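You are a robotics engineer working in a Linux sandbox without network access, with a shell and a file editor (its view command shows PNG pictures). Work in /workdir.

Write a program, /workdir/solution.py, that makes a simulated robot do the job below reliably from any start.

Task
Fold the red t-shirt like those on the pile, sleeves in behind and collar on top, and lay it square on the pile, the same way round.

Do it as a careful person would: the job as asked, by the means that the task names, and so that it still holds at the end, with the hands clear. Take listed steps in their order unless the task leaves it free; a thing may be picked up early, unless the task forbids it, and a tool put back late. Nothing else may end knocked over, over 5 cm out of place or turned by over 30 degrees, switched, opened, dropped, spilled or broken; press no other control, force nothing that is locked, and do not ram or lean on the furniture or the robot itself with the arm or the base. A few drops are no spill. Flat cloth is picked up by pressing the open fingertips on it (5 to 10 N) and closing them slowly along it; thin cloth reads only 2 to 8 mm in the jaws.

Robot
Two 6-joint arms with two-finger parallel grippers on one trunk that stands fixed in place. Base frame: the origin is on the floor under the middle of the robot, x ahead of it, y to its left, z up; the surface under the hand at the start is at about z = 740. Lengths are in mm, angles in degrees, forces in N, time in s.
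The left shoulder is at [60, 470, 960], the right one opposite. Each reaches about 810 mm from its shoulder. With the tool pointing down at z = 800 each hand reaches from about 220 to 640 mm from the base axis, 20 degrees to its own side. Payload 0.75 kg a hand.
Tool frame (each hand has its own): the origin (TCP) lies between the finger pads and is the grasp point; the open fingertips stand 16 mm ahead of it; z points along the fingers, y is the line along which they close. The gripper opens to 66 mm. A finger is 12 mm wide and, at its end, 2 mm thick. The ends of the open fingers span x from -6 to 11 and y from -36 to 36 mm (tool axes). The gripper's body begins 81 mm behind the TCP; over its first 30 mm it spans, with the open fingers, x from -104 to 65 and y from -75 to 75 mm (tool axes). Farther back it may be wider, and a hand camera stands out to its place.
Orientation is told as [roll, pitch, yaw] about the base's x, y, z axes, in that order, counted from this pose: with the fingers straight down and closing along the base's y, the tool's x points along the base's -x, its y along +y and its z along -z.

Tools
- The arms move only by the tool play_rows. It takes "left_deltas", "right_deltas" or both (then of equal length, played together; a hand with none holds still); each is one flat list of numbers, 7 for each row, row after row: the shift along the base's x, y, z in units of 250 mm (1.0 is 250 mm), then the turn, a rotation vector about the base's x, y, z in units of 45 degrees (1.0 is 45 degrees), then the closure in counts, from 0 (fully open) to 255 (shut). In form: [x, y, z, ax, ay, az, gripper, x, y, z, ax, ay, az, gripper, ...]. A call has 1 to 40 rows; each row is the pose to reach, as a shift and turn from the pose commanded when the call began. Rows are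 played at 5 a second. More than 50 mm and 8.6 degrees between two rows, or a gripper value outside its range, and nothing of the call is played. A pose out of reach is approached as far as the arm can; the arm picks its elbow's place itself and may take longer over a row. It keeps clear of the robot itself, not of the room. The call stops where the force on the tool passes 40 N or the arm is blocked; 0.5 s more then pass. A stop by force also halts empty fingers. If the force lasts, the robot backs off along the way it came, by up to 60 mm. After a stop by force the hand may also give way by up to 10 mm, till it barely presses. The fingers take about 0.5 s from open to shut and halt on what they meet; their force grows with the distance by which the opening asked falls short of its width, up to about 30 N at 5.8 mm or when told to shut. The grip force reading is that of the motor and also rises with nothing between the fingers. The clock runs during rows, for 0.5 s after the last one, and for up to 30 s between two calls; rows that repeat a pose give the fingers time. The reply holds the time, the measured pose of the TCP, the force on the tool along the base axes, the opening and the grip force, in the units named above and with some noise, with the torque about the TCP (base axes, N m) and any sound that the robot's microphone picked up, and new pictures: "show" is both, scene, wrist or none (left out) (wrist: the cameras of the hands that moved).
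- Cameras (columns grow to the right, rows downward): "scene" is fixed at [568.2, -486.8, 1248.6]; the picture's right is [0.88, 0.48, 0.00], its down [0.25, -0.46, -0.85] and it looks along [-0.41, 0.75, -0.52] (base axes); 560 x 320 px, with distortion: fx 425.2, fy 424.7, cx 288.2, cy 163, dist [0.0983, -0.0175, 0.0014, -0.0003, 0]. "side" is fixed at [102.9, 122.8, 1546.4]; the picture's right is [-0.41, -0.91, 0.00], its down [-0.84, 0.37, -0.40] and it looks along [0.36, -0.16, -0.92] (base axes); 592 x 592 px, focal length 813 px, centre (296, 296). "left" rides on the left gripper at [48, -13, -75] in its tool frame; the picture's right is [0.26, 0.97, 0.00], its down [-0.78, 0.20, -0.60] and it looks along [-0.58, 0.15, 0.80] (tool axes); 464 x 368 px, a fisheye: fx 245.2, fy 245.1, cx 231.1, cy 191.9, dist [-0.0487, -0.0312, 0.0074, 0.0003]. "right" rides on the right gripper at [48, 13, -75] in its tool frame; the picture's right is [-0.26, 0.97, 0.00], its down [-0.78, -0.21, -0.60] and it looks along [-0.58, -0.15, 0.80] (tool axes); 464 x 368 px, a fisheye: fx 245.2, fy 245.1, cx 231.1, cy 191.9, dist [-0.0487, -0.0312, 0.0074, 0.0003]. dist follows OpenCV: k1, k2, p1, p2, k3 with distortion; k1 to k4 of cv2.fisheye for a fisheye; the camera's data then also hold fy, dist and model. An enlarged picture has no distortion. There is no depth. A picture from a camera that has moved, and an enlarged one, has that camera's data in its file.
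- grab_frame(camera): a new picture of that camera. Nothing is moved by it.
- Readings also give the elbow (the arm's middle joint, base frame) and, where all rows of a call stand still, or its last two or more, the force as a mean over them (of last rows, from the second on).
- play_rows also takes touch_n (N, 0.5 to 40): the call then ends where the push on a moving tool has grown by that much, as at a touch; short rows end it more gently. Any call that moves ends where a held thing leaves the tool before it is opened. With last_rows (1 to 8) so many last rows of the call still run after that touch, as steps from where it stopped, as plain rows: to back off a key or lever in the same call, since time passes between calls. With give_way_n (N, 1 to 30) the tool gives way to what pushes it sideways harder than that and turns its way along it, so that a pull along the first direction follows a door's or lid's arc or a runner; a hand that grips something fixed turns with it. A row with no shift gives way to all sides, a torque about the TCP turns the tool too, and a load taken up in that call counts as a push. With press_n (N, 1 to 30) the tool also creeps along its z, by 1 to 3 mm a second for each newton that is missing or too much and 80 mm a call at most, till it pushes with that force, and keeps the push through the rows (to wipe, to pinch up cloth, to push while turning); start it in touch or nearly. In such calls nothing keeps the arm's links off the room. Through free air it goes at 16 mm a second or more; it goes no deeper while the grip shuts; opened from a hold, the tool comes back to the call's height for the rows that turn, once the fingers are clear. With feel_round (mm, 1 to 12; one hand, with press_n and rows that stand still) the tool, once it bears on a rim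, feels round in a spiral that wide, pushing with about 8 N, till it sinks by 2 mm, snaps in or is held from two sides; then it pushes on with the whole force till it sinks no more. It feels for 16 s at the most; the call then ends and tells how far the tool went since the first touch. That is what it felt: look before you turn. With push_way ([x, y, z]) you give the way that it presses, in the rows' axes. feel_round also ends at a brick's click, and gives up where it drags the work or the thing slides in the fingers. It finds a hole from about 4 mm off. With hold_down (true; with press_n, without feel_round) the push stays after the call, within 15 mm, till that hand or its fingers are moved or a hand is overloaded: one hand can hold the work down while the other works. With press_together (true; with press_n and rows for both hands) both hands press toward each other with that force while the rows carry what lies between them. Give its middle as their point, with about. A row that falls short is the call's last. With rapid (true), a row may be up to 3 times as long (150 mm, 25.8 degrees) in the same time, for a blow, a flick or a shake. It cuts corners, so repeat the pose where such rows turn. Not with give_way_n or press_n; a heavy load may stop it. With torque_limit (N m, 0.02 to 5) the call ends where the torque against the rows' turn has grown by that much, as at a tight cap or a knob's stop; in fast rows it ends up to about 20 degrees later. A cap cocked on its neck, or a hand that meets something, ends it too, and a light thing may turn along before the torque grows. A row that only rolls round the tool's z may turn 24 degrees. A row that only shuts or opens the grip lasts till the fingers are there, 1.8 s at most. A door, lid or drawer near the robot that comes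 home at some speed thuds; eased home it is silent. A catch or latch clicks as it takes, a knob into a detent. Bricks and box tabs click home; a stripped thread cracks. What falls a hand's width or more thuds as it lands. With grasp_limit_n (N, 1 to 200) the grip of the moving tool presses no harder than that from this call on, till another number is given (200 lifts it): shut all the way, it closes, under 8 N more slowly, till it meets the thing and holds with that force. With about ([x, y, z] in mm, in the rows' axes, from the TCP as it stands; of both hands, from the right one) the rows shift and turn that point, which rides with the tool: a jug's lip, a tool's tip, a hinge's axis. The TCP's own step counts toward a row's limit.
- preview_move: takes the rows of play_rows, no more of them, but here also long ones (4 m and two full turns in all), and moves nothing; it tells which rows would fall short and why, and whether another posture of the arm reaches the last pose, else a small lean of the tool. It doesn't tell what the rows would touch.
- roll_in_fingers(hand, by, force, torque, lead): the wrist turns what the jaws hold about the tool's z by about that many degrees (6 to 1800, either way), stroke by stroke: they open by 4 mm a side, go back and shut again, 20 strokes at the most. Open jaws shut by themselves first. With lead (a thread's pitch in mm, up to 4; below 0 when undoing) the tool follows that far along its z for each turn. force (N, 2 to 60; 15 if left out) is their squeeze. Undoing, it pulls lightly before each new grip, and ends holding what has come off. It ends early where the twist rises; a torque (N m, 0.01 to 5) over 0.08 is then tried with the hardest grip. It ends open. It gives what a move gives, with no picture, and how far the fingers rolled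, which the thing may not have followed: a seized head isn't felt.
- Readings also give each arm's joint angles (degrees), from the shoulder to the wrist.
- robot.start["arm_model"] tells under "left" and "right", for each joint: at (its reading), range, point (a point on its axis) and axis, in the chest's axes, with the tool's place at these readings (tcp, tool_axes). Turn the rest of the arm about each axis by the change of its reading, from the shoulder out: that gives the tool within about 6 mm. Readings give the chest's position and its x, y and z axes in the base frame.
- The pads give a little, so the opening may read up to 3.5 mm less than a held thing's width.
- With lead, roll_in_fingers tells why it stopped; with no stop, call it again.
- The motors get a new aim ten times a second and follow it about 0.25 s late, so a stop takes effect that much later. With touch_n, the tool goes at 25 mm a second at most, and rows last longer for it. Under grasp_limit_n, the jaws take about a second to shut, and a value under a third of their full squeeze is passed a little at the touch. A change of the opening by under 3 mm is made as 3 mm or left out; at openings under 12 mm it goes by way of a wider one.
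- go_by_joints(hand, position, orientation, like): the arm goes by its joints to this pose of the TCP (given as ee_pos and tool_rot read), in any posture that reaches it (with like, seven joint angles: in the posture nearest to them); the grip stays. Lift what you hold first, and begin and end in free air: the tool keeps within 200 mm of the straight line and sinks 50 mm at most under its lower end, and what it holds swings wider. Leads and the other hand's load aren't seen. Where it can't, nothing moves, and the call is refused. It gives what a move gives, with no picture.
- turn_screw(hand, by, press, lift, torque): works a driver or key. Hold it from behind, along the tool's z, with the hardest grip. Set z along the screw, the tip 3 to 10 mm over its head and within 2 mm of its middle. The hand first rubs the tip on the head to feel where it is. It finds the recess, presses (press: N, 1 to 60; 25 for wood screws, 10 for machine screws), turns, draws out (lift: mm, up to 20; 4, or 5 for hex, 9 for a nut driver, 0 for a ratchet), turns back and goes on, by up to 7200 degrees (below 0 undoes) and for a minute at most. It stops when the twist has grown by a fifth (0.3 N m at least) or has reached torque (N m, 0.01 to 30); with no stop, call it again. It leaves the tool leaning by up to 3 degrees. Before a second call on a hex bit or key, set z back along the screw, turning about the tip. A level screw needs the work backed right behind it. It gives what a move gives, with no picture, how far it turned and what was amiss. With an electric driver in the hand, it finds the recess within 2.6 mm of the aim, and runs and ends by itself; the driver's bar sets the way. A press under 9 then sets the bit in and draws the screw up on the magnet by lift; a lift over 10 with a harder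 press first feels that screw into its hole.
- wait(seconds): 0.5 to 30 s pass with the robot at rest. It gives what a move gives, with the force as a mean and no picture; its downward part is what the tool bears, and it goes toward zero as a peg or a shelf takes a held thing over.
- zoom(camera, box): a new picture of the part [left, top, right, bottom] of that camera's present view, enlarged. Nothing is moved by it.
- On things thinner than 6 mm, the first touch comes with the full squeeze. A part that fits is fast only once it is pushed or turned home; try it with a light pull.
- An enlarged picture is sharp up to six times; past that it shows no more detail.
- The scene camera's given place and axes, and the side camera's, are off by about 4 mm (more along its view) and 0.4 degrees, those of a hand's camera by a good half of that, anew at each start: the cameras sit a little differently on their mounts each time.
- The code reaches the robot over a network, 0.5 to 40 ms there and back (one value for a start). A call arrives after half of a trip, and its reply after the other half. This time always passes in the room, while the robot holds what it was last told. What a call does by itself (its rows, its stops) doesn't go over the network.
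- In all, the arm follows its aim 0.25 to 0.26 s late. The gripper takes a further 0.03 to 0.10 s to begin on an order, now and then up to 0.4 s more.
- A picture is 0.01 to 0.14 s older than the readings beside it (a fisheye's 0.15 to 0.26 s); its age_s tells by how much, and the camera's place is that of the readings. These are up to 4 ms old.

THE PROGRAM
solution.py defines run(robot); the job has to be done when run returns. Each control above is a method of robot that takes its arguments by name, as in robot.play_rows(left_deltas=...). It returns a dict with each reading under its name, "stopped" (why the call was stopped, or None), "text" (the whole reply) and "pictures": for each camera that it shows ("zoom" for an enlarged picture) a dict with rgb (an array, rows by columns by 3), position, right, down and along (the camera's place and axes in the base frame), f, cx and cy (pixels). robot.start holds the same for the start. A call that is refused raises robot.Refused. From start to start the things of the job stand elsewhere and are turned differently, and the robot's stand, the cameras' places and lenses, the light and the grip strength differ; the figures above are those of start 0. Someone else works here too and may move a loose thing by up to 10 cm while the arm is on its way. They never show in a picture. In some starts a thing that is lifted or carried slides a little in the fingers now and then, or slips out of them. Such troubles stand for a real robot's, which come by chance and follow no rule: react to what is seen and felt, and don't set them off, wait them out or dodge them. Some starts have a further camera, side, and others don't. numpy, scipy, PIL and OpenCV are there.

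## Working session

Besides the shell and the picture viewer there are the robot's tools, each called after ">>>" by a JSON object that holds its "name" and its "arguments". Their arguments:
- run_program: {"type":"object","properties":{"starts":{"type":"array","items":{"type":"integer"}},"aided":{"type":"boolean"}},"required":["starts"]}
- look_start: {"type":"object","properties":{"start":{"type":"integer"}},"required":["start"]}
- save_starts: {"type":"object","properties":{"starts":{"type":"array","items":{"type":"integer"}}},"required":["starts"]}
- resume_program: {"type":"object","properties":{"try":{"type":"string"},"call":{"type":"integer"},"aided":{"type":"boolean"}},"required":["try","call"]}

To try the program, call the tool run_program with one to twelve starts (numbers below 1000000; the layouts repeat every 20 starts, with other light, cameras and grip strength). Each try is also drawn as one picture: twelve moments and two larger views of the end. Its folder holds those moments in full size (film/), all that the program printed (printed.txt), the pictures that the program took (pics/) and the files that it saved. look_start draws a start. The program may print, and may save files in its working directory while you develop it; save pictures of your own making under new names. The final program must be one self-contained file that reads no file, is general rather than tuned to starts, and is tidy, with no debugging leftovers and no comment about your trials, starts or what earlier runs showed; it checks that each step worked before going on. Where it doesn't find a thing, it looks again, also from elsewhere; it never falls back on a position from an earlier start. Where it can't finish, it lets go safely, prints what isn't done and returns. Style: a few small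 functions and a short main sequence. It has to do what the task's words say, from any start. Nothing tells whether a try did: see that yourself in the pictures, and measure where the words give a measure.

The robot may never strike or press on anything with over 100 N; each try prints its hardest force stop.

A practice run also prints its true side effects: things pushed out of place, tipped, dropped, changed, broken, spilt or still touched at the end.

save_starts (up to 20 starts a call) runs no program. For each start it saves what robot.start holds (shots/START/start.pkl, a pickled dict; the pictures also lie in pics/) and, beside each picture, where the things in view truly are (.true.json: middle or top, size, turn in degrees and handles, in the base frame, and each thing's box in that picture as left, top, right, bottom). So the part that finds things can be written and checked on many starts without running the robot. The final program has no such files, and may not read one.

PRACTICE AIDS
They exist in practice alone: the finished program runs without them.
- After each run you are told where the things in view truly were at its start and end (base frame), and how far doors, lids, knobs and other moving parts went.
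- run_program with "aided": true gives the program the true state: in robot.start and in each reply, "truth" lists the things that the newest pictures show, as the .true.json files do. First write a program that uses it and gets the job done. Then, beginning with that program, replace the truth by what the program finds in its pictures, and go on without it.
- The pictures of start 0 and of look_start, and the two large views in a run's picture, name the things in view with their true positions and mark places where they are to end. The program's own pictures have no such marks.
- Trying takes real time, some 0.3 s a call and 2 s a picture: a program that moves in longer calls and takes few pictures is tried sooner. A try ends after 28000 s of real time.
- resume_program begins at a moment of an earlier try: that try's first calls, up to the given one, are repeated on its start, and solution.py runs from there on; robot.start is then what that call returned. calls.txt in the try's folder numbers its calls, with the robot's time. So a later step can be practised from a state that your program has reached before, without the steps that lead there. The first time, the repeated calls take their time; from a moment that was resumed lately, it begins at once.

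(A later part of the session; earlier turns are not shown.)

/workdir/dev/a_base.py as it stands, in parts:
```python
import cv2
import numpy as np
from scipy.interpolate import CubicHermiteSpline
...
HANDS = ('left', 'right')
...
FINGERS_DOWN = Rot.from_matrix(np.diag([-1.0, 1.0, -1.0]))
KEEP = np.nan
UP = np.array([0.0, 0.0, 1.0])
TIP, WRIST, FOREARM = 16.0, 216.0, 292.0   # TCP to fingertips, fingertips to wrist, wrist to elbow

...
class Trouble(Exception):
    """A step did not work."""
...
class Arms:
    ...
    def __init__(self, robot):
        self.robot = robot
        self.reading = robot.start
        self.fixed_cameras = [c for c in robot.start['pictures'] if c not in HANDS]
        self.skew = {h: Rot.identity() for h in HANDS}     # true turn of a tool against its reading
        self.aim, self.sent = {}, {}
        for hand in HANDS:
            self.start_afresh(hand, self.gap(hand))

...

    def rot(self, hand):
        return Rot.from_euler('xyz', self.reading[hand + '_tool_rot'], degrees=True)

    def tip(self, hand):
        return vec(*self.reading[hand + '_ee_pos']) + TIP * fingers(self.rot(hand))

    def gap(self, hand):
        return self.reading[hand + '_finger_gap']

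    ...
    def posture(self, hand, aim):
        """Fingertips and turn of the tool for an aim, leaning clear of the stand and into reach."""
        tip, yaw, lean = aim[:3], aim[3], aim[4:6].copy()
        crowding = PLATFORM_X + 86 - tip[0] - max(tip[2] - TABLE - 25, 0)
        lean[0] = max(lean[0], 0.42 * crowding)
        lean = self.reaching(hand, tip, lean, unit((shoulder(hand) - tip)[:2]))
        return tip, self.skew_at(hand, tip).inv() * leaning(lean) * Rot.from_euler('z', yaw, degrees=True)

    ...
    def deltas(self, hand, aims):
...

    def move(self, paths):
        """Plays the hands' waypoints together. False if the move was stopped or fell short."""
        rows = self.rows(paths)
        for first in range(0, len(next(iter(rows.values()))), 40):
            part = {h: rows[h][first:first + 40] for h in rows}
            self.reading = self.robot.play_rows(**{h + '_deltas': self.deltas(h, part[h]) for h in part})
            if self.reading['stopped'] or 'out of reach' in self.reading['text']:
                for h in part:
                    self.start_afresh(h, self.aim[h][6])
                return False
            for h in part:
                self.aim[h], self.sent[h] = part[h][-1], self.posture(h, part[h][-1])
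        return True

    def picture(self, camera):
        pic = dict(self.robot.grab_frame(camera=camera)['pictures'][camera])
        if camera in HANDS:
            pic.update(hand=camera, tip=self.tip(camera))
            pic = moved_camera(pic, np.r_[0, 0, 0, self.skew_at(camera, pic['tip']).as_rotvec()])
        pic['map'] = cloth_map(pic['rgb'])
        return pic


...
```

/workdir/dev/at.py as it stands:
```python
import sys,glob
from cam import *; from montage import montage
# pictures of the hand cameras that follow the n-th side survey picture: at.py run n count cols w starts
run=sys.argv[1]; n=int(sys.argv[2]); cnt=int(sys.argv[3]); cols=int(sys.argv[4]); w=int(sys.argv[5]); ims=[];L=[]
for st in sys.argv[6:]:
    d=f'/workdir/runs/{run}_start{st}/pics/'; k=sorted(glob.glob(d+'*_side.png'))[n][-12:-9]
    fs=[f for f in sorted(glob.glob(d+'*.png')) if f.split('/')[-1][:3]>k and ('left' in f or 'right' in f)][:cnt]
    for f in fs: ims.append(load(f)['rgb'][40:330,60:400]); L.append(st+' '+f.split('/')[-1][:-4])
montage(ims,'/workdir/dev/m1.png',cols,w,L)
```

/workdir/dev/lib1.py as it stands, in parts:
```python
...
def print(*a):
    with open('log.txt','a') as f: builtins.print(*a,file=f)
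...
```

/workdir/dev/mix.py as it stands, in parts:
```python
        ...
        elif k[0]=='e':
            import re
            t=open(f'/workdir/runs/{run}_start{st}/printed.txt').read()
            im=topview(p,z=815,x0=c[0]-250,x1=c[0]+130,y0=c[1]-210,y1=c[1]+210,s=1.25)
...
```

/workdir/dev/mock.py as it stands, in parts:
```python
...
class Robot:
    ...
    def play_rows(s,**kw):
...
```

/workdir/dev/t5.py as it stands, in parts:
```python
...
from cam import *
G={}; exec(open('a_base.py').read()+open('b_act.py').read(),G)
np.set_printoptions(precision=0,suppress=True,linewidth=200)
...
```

View /workdir/dev/m1.png

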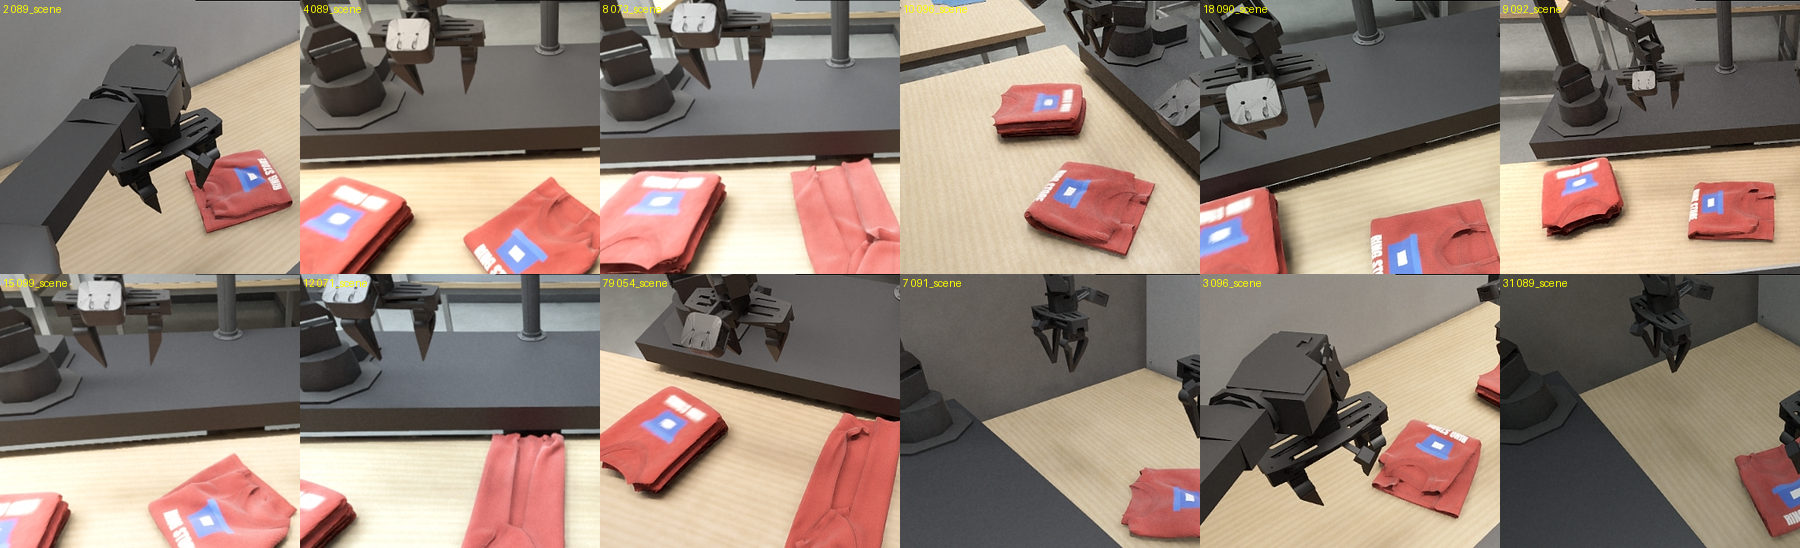

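```bash
cd /workdir/dev; grep "TRUE red" ../runs/013_start2/log.txt | tail -1; cat > te.py <<'E'
import sys,numpy as np,ast,re
np.set_printoptions(precision=0,suppress=True,linewidth=200)
run=sys.argv[1]
for st in sys.argv[2:]:
    L=open(f'/workdir/runs/{run}_start{st}/log.txt').read().split('\n')
    red=[ast.literal_eval(l[9:]) for l in L if l.startswith('TRUE red')]; top=[l for l in L if l.startswith('TRUE top')]
    if len(top)<3: print(st,'no tow',[l for l in L if 'ABORT' in l]); continue
    T=[(np.array(ast.literal_eval(re.search(r'\[.*\]',l).group()))[:2],float(l.split()[-2])) for l in top]
    c,a=T[0]; a=np.radians(a); R=np.array([[np.cos(a),-np.sin(a)],[np.sin(a),np.cos(a)]]); f=lambda p:(np.array(p)[...,:2]-c)@R
    r=red[-1]; q=f(r['corners']); q=q[np.argsort(np.arctan2(q[:,1],q[:,0]))]
    ang=np.degrees(np.arctan2(*((q[1]+q[2]-q[0]-q[3])[::-1])))
    neck=[v for k,v in r.items() if 'top' in k and k!='top_z']
    print(f"{st:>4} RR{q[0]} FR{q[1]} FL{q[2]} RL{q[3]} ang {ang:.0f} mid{f(r['centre'])} h {r['top_z']-802:.0f} hem{f(r['own_corners'][:2]).ravel()} neck{f(neck[0]) if neck else ''} | top moved {np.linalg.norm(T[-1][0]-c):.0f} {T[-1][1]-T[0][1]:.0f}")
E
python3 te.py 013 2 4 8 10 18 9 15 12 79 7 3 31; python3 te.py 012 1 59; cd ../runs; for s in 2 4 8 10 18 9 15 12 79 7 3 31; do echo -n "$s: "; grep "^shift" 013_start$s/log.txt | sed 's/lean.*//; s/shift//' | tr -d '\n' | tr -s ' '; echo; done
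```

```text
TRUE red {'centre': [302.0, -358.0, 814.0], 'corners': [[423.0, -448.0, 797.0], [421.0, -253.0, 792.0], [212.0, -264.0, 811.0], [210.0, -447.0, 816.0]], 'top_z': 838.0, 'own_corners': [[423.0, -311.0, 814.0], [422.0, -395.0, 814.0], [313.0, -357.0, 807.0], [287.0, -359.0, 815.0]], 'lies_open': 0.31, 'neck': [396.0, -370.0, 808.0]}
   2 RR[-97. -92.] FR[116. -97.] FL[118.  98.] RL[-91.  91.] ang 0 mid[-3. -5.] h 36 hem[119.  40. 116. -44.] neck | top moved 0 0
   4 RR[-139.  -64.] FR[  85. -104.] FL[118.  79.] RL[-112.   92.] ang -7 mid[-34.  -2.] h 36 hem[111.  29.  89. -50.] neck | top moved 20 -8
8 no tow ['ABORT lower']
  10 RR[-105.  -49.] FR[  59. -147.] FL[159. -53.] RL[31. 56.] ang -36 mid[  9. -41.] h 68 hem[129. -83.  82. -98.] neck | top moved 21 0
  18 RR[-107.  -88.] FR[129. -83.] FL[123. 102.] RL[-101.   98.] ang 1 mid[-12.   1.] h 34 hem[124.  42. 125. -42.] neck | top moved 0 0
   9 RR[-107.  -75.] FR[120. -77.] FL[114. 115.] RL[-112.   97.] ang 2 mid[-17.  13.] h 32 hem[121.  71. 117. -23.] neck | top moved 0 0
  15 RR[-118.  -84.] FR[116. -92.] FL[129.  86.] RL[-77.  96.] ang -2 mid[ -9. -10.] h 34 hem[130.  43. 103. -59.] neck | top moved 14 -8
12 no tow ['ABORT pull']
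79 no tow ['ABORT pull']
   7 RR[-76. -50.] FR[ 87. -96.] FL[104.  95.] RL[ 20. 111.] ang -14 mid[31. 14.] h 68 hem[ 95.  30. 105. -27.] neck | top moved 117 -1
   3 RR[-103.  -78.] FR[121. -78.] FL[116. 104.] RL[-76. 101.] ang 0 mid[-5.  9.] h 37 hem[127.  66. 124. -43.] neck | top moved 8 -3
  31 RR[-99. -75.] FR[121. -78.] FL[124. 105.] RL[-98. 108.] ang -1 mid[-5. 14.] h 29 hem[122.  55. 118. -23.] neck | top moved 0 0
   1 RR[-98. -94.] FR[ 110. -110.] FL[123.  93.] RL[-92.  88.] ang -2 mid[-3.  0.] h 46 hem[123.  39. 104. -79.] neck | top moved 0 0
  59 RR[-86. -95.] FR[115. -96.] FL[118. 116.] RL[-72. 122.] ang -1 mid[-4. 13.] h 39 hem[120.  79. 117. -61.] neck | top moved 1 0
2:  right [-10.1 1. ] left [-2. 12.3] left [-10.4 2.3] right [-3.4 -2.1] left [-1. 2.9] right [-0.4 6.5] right [-17.9 2.9] 
4:  right [-5.7 0.6] left [-9.1 -4.4] left [-13.4 -7.4] right [-8.8 -1.7] left [ 0.1 -12.5] right [-5.3 -7. ] right [19.1 -6.9] right [19. 9.] 
8:  right [-7.6 -1.5] left [-2. 1.2] left None right [-5.7 0.5] left None left None left [-10.7 -18.8] right [-9.3 21.3] 
10:  right [-6.8 6.6] left [-1.7 -3.7] left [ -3.2 -21.7] left [-1.3 0.6] right [-8.7 5.1] left [ 7.5 -2.2] right [1.6 4. ] right [20.8 0.7] right [21.1 14.7] 
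18:  right [-4.7 -2.9] left [-4.4 1.1] left [-4.8 -2.8] right [-4. -6.3] left [ 9.6 -2. ] right [-3.4 -5.6] right [ -4.4 -15.8] 
9:  right [3.2 4.3] left [-1.4 -5.8] left [-2.1 -4.2] right [-5.3 2.5] left [10.2 -3.9] right [ 8.1 -6.1] right [ -2.6 -14.4] 
15:  right [-3.6 -8. ] left [3.4 8.7] left [-6.6 8.3] right [31. 7.6] left [-39.1 -0.4] left [ -7.5 -19.6] right [ 1.4 22.3] right [ -2.8 -16.2] right [9.1 4.9] 
12:  right [ 1.4 -0.8] left [1.9 1. ] left [ 1.4 -18.5] left [-8.7 -5.7] right [-5. -5.9] right [-3.7 1.1] left [12.3 4.2] right [ 4.6 -7.3] 
79:  right [-0.4 0.7] left [8.4 6. ] left [-16.6 -2.2] right [-11.3 -5.1] left [ 7.2 -0.8] right [ 5.8 11.7] 
7:  right [-6.3 0. ] left [-1.3 -0.8] left [-9.9 -6.4] right [ -6.7 -12.7] left [-6.4 1.3] right [ 1. -1.3] right [-7. -4.8] 
3:  right [-1.9 -3.4] left [-2. 0.3] left [-6.4 8.1] right [19.6 7.8] left [-26.5 -12.2] left [-3.5 -4.4] right [8.6 7.8] right [13.5 -5.9] 
31:  right [-7.1 1.1] left [-7.2 0.9] left [-9.9 -2.9] right [-7.6 0.4] left [5.7 0.7] right [1.2 6.4] right [10.8 9.2] 
```

```bash
cd /workdir/dev; cat cam.py montage.py | head -70; python3 at.py 013 7 3 9 200 2 4 10 18 9 15 7 3 31
```

```text
import numpy as np, cv2, pickle, json
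from PIL import Image
def project(pic, P):
    P=np.asarray(P,float)
    R=np.array([pic['right'],pic['down'],pic['along']],float)
    c=(P-np.asarray(pic['position'],float))@R.T
    z=c[...,2]; model=pic.get('model'); fx=pic['f']; fy=pic.get('fy',fx)
    if model=='fisheye':
        r=np.hypot(c[...,0],c[...,1])+1e-9
        th=np.arctan2(r,z); k=pic['dist']; t2=th*th
        d=th*(1+t2*(k[0]+t2*(k[1]+t2*(k[2]+t2*k[3]))))
        x=c[...,0]/r*d; y=c[...,1]/r*d; ok=th<1.2
    else:
        zz=np.maximum(z,1e-3); x=c[...,0]/zz; y=c[...,1]/zz; r2=x*x+y*y; ok=(z>1)&(r2<1.5)
        if model=='radial':
            k1,k2,p1,p2,k3=pic['dist']; g=1+r2*(k1+r2*(k2+r2*k3))
            x,y=x*g+2*p1*x*y+p2*(r2+2*x*x), y*g+p1*(r2+2*y*y)+2*p2*x*y
    u=fx*x+pic['cx']; v=fy*y+pic['cy']
    return np.stack([np.where(ok,u,-1e4),np.where(ok,v,-1e4)],-1)
def topview(pic,z=742,x0=100,x1=750,y0=-620,y1=350,s=1.0):
    # row 0 = x1 (far), col 0 = y1 (left)
    xs=np.arange(x1,x0,-s); ys=np.arange(y1,y0,-s)
    X,Y=np.meshgrid(xs,ys,indexing='ij')
    uv=project(pic,np.stack([X,Y,np.full_like(X,z)],-1)).astype(np.float32)-0.5
    return cv2.remap(np.ascontiguousarray(pic['rgb']),uv[...,0],uv[...,1],cv2.INTER_LINEAR)
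def grid(im,x0=100,x1=750,y0=-620,y1=350,s=1.0,step=100):
    im=im.copy()
    for x in range(int(np.ceil(x0/step))*step,int(x1),step):
        r=int((x1-x)/s); cv2.line(im,(0,r),(im.shape[1],r),(0,255,255),1); cv2.putText(im,str(x),(2,r-2),0,0.4,(0,255,255))
    for y in range(int(np.ceil(y0/step))*step,int(y1),step):
        c=int((y1-y)/s); cv2.line(im,(c,0),(c,im.shape[0]),(0,255,255),1); cv2.putText(im,str(y),(c+2,12),0,0.4,(0,255,255))
    return im
def load(png):
    d=json.load(open(png[:-4]+'.json')); d['rgb']=np.array(Image.open(png).convert('RGB')); return d
def start(i): return pickle.load(open(f'/workdir/shots/{i}/start.pkl','rb'))
import sys, numpy as np
from PIL import Image, ImageDraw
def montage(files, out, cols=4, w=None, labels=None):
    ims=[Image.open(f).convert('RGB') if isinstance(f,str) else Image.fromarray(f) for f in files]
    if w: ims=[i.resize((w,int(i.height*w/i.width)),Image.LANCZOS) for i in ims]
    W=max(i.width for i in ims);H=max(i.height for i in ims)
    rows=(len(ims)+cols-1)//cols
    M=Image.new('RGB',(W*cols,H*rows))
    for k,i in enumerate(ims):
        M.paste(i,((k%cols)*W,(k//cols)*H))
        lab=labels[k] if labels else (files[k][-28:] if isinstance(files[k],str) else str(k))
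        ImageDraw.Draw(M).text(((k%cols)*W+3,(k//cols)*H+3),lab,fill=(255,255,0))
    M.save(out)
if __name__=='__main__':
    montage(sys.argv[4:],sys.argv[1],int(sys.argv[2]),int(sys.argv[3]) or None)
```

View /workdir/dev/m1.png

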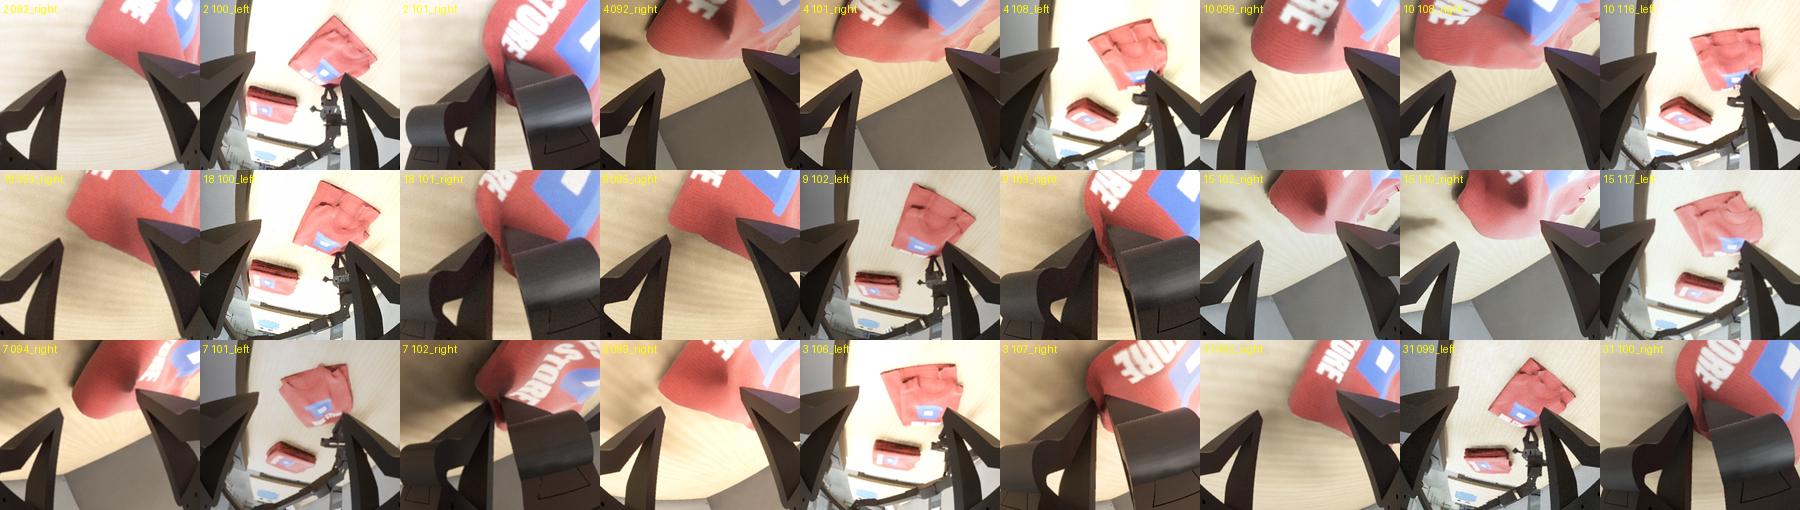

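```bash
cd /workdir/runs; for s in 2 4 8 10 18 9 15 12 79 7 3 31; do echo "== $s"; grep "^survey" 013_start$s/log.txt | sed 's/seen.*//; s/array//g; s/None//; s/survey//; s/right/R/; s/left/L/' | tr -d "'{}(),:" | tr -s ' ' | tail -n +2 | tr '\n' '|'; echo; grep "^shift" 013_start$s/log.txt | sed 's/.*lean//' | tail -4 | tr -d '\n'; echo; done
```

```text
== 2
 [235.1 105.3 0.7] | [193.9 22. -2.1] R [85.3 91.7] | [ 237.8 -105.3 1.1] R [94.2 99.6] | [184.7 -10.3 1.3] R [106.1 98.7] L [95.4 75.5] | [331.2 -30.5 181.9] [219.8 205.6 8.8] | [449.8 -30.8 69.8] [224.2 209.9 10.9] |
 [-5.3  3.9] [-20.7  30.8] [-12.5 -24.7] [  5.  -10.9]
== 4
 [230.5 111.7 -1.1] | [205.8 12.1 -0.9] R [90.4 81.7] | [ 234.7 -108.8 1.1] R [87.9 92.2] | [180.4 -6.2 -0.6] R [103.8 83.6] L [ 79.9 102.1] | [302.2 -9.9 177.9] [224.8 211.4 4.7] | [392.7 -38.2 130.8] [231.2 205.3 8.8] |
 [-11.6  23.3] [-13.3 -24.3] [  8.7 -45.5] [ 11.7 -45.7]
== 8
 [230.6 117.5 -1.8] | [211.8 11.5 -0.8] R [92.9 84.3] | [ 230.4 -118.8 3.5] R [101.3 67.3] | [198.7 -50.4 9.9] R [93. 69.2] L [99.7 81.4] |
 [-3.8  5.8] [-1.8  0. ] [-15.   20.3] [-19.2 -41.2]
== 10
 [230.5 124.9 -4. ] | [198.5 -5.7 1.6] R [78.8 91. ] | [ 232.4 -116.7 1.7] R [81.2 98.1] | [177.8 -15.8 1. ] R [88.5 87.1] L [91.7 91.1] | [327.5 -14.4 178. ] [218.2 191.4 11.6] | [396.7 -43. 131.6] [216.7 199. 9. ] |
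 [-12.8  23.5] [ -9.5 -21.4] [ 10.1 -31.7] [ 12.8 -37.6]
== 18
 [228.7 116.4 -1.7] | [208. 20.8 -2.6] R [76.6 85.6] | [ 233.4 -108.5 1.5] R [86. 88.7] | [179.5 -10.6 -0.3] R [100.4 76.6] L [ 90.8 103.8] | [314.9 -14.9 180.9] [234.1 198.7 12.5] | [440.3 -10.6 81.7] [224.5 214.8 8.6] |
 [-0.1  4. ] [-10.5  22. ] [-15.4 -26.4] [  6.  -10.5]
== 9
 [222.9 119.5 -2.8] | [202.8 26.5 -3. ] R [87. 71.7] | [ 232.8 -108.7 1.1] R [91.6 74.6] | [178. -16.6 1.4] R [105.8 71.6] L [85.4 92.4] | [307.1 -6.9 181.7] [223.1 202.9 2.3] | [427.8 -17.8 83.7] [223.6 205.7 4.6] |
 [-0.1  4. ] [-10.1  20.6] [-15.1 -27.4] [ 7.5 -9.4]
== 15
 [226.2 111.4 -0.6] | [205.1 14. -1.8] R [78.4 92.2] | [ 230.5 -123.4 10.1] R [ 83.3 107.9] | [198.5 20. -7. ] R [112.5 96.8] L [92.9 98.5] | [327.5 4.3 186.5] [226.5 216.4 13.3] | [394.9 -50.9 124. ] [222.7 230.9 6.5] |
 [-21.3  40.2] [-14.4 -21.4] [  3.2 -46.2] [  6.2 -46.8]
== 12
 [219.6 121.1 -2.7] | [195.8 -13.3 3.8] R [65.2 97.5] | [235.9 -93.8 -2.2] R [82.2 93.9] | [169.1 -8.9 -2.3] R [77.2 85.3] L [91.7 89. ] |
 [-25.6   5. ] [-26.2   8. ] [-14.8  27.8] [ -8.4 -18.6]
== 79
 [226.2 109. -0.9] | [230.2 26.8 -3. ] R [97.5 89.6] | [ 242.1 -108.7 2.3] R [ 52.3 115.6] | [178.8 -25.9 2.2] R [71.5 92.1] L [95.3 89.2] |
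 [-2.1  3.4] [-3.4  3.9] [-14.6  24.4] [-12.5 -25.2]
== 7
 [229.9 115.4 -2.1] | [206.6 14.3 -1.1] R [92.1 79.7] | [ 232.2 -107.6 0.9] R [93.2 87.5] | [180.4 -49.4 6.5] R [99.3 80.4] L [ 87.3 100.8] | [331.7 -28.6 179.2] [216.8 217.2 5.1] | [391.7 -49.6 129.2] [217.1 217.7 -0.2] |
 [-5.3  3.9] [-8.7 17.2] [-17.4 -34.7] [  7.8 -41.5]
== 3
 [230.2 121.5 -2.5] | [203.8 16.2 -1.6] R [83.8 82.4] | [ 229.6 -123.3 9.7] R [91.9 86.1] | [189.1 -3.2 -4.5] R [105.6 77.3] L [ 84. 110.9] | [306.5 -8.7 195.3] [221.9 214.5 9.9] | [412.1 -44.5 113.5] [228. 234.6 -0.4] |
 [-4.5  5.4] [-15.8  30.9] [-13.6 -22.2] [  3.8 -23. ]
== 31
 [233.5 122.4 -2.3] | [200.3 12.7 -1.6] R [86.9 88.5] | [ 235.2 -108.4 1.1] R [88.5 89.1] | [183.3 -21.6 1.9] R [92.7 90.1] L [90.1 89.6] | [316.3 -15.8 177. ] [206.9 193.1 14.2] | [431.7 -38.7 72.8] [226.5 193.1 11. ] |
 [-0.1  4. ] [-15.5  25.5] [-10.7 -23.2] [  5.6 -10.6]
```

```bash
cd /workdir/dev; cp b_act.py old_b13.py; cp a_base.py old_a13.py; python3 - <<'E'
p='a_base.py'; s=open(p).read()
s=s.replace("import cv2\nimport numpy","from dataclasses import dataclass\n\nimport cv2\nimport numpy")
old=s[s.index("    def move(self, paths):"):s.index("    def picture(self, camera):")]
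new='''    def move(self, paths, holding=()):
        """Plays the hands' waypoints together; those in `holding` must keep their cloth."""
        for _ in range(4):
            rows = self.rows(paths)
            done = self.play({h: rows[h][:40] for h in rows})
            if any(self.gap(h) < EMPTY for h in holding):
                raise Trouble('the cloth slipped from the fingers')
            paths = {h: [np.r_[aim, 1] for aim in rows[h][done:]] for h in rows}
            if not any(paths.values()):
                return
        raise Trouble('an arm could not follow its way')

    def play(self, aims):
        """One call. Gives the number of rows that are done with."""
        self.reading = self.robot.play_rows(**{h + '_deltas': self.deltas(h, aims[h]) for h in aims})
        stop = self.reading['stopped']
        cut = re.search(r'(?:stopped in|as far as the arm can:) row (\\d+)', self.reading['text'])
        for h in aims:
            self.aim[h] = aims[h][int(cut[1]) - 1 if cut else -1]
            self.sent[h] = (self.tip(h), self.rot(h)) if stop or cut else self.posture(h, self.aim[h])
        if stop and 'left the tool' not in stop:
            raise Trouble(f'an arm was stopped ({stop})')
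        return int(cut[1]) - bool(stop) if cut else len(aims[h])

'''
s=s.replace(old,new).replace("from dataclasses","import re\nfrom dataclasses")
old=s[s.index("        self.aim, self.sent = {}, {}"):s.index("    def rot(self, hand):")]
new='''        self.sent = {h: (self.tip(h), self.rot(h)) for h in HANDS}
        self.aim = {h: np.r_[self.tip(h), self.rot(h).as_euler('zyx', degrees=True)[0], 0, 0, self.gap(h)]
                    for h in HANDS}

'''
s=s.replace(old,new)
s=s.replace("KEEP = np.nan\n","KEEP = np.nan\nEMPTY = 0.8                                # fingers that read less hold nothing\n")
open(p,'w').write(s)
E
grep -rh "stopped in\|>>" ../runs/0*/log.txt | sed "s/left joints allow[^]]*]//; s/right joints allow[^]]*]//" | sed 's/[0-9.]\+/N/g' | sort | uniq -c | sort -rn | head -20 | cut -c1-330
```

```text
     81    >> ['right hand out of reach, approached as far as the arm can: row N (row N: joint N at its end (N is at the shoulder); short by N mm and N degrees)']
     34    >> ['right hand out of reach, approached as far as the arm can: row N (row N: the arm is stretched; short by N mm and N degrees)']
     28    >> ['left hand out of reach, approached as far as the arm can: row N (row N: joint N at its end (N is at the shoulder); short by N mm and N degrees)']
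     23    >> ['stops so far: N, the hardest at N N']
     12    >> ['left hand out of reach, approached as far as the arm can: row N (row N: the arm is stretched; short by N mm and N degrees)']
      7    >> ['stops so far: N, the hardest at N N', 'stopped in row N (left hand): the force on the tool passed its limit at N N (the readings are from after the stop); the commanded pose is now the measured one']
      6    >> ['stops so far: N, the hardest at N N', 'stopped in row N (right hand): the force on the tool passed its limit at N N (the readings are from after the stop); the commanded pose is now the measured one']
      6    >> ['right hand out of reach, approached as far as the arm can: row N (row N: joint N at its end (N is at the shoulder); short by N mm and N degrees)', 'stops so far: N, the hardest at N N']
      5    >> ['stopped in row N (left hand): the held thing left the tool; the commanded pose is now the measured one']
      4    >> ["", "", 'stopped in row N (left hand): the held thing left the tool; the commanded pose is now the measured one']
      3    >> ["right hand out of reach, approached as far as the arm can: row N (row N: the arm would meet the robot's body; short by N mm and N degrees)", ""]
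      3    >> ["", "", 'stops so far: N, the hardest at N N', 'stopped in row N (right hand): the force on the tool passed its limit at N N (the readings are from after the stop); the commanded pose is now the measured one']
      2    >> ['the right wrist leant on something, up to N N', 'hardest press of base, trunk or arm so far: N N', 'stops so far: N', 'stopped in row N (right hand): the arm was blocked (hand on something outside); the commanded pose is now the measured one']
      2    >> ['right hand out of reach, approached as far as the arm can: row N (row N: joint N at its end (N is at the shoulder); short by N mm and N degrees)', 'the right forearm leant on something, up to N N', 'hardest press of base, trunk or arm so far: N N', 'stops so far: N']
      2    >> ['right hand out of reach, approached as far as the arm can: row N (row N: joint N at its end (N is at the shoulder); short by N mm and N degrees)', "", ""]
      2    >> ['left hand out of reach, approached as far as the arm can: row N (row N: the arm is stretched; short by N mm and N degrees)', 'right hand out of reach, approached as far as the arm can: row N (row N: joint N at its end (N is at the shoulder); short by N mm and N degrees)']
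      2    >> ['left hand out of reach, approached as far as the arm can: row N (row N: joint N at its end (N is at the shoulder); short by N mm and N degrees)', 'right hand out of reach, approached as far as the arm can: row N (row N: joint N at its end (N is at the shoulder); short by N mm and N degrees)']
      2    >> ['left hand out of reach, approached as far as the arm can: row N (row N: joint N at its end (N is at the shoulder); short by N mm and N degrees)', "", ""]
      2    >> ["right hand out of reach, approached as far as the arm can: row N (row N: the arm would meet the robot's body; short by N mm and N degrees)", "", ""]
      2    >> ["right hand out of reach, approached as far as the arm can: row N (row N: the arm can't take that pose from this posture; short by N mm and N degrees)"]
```

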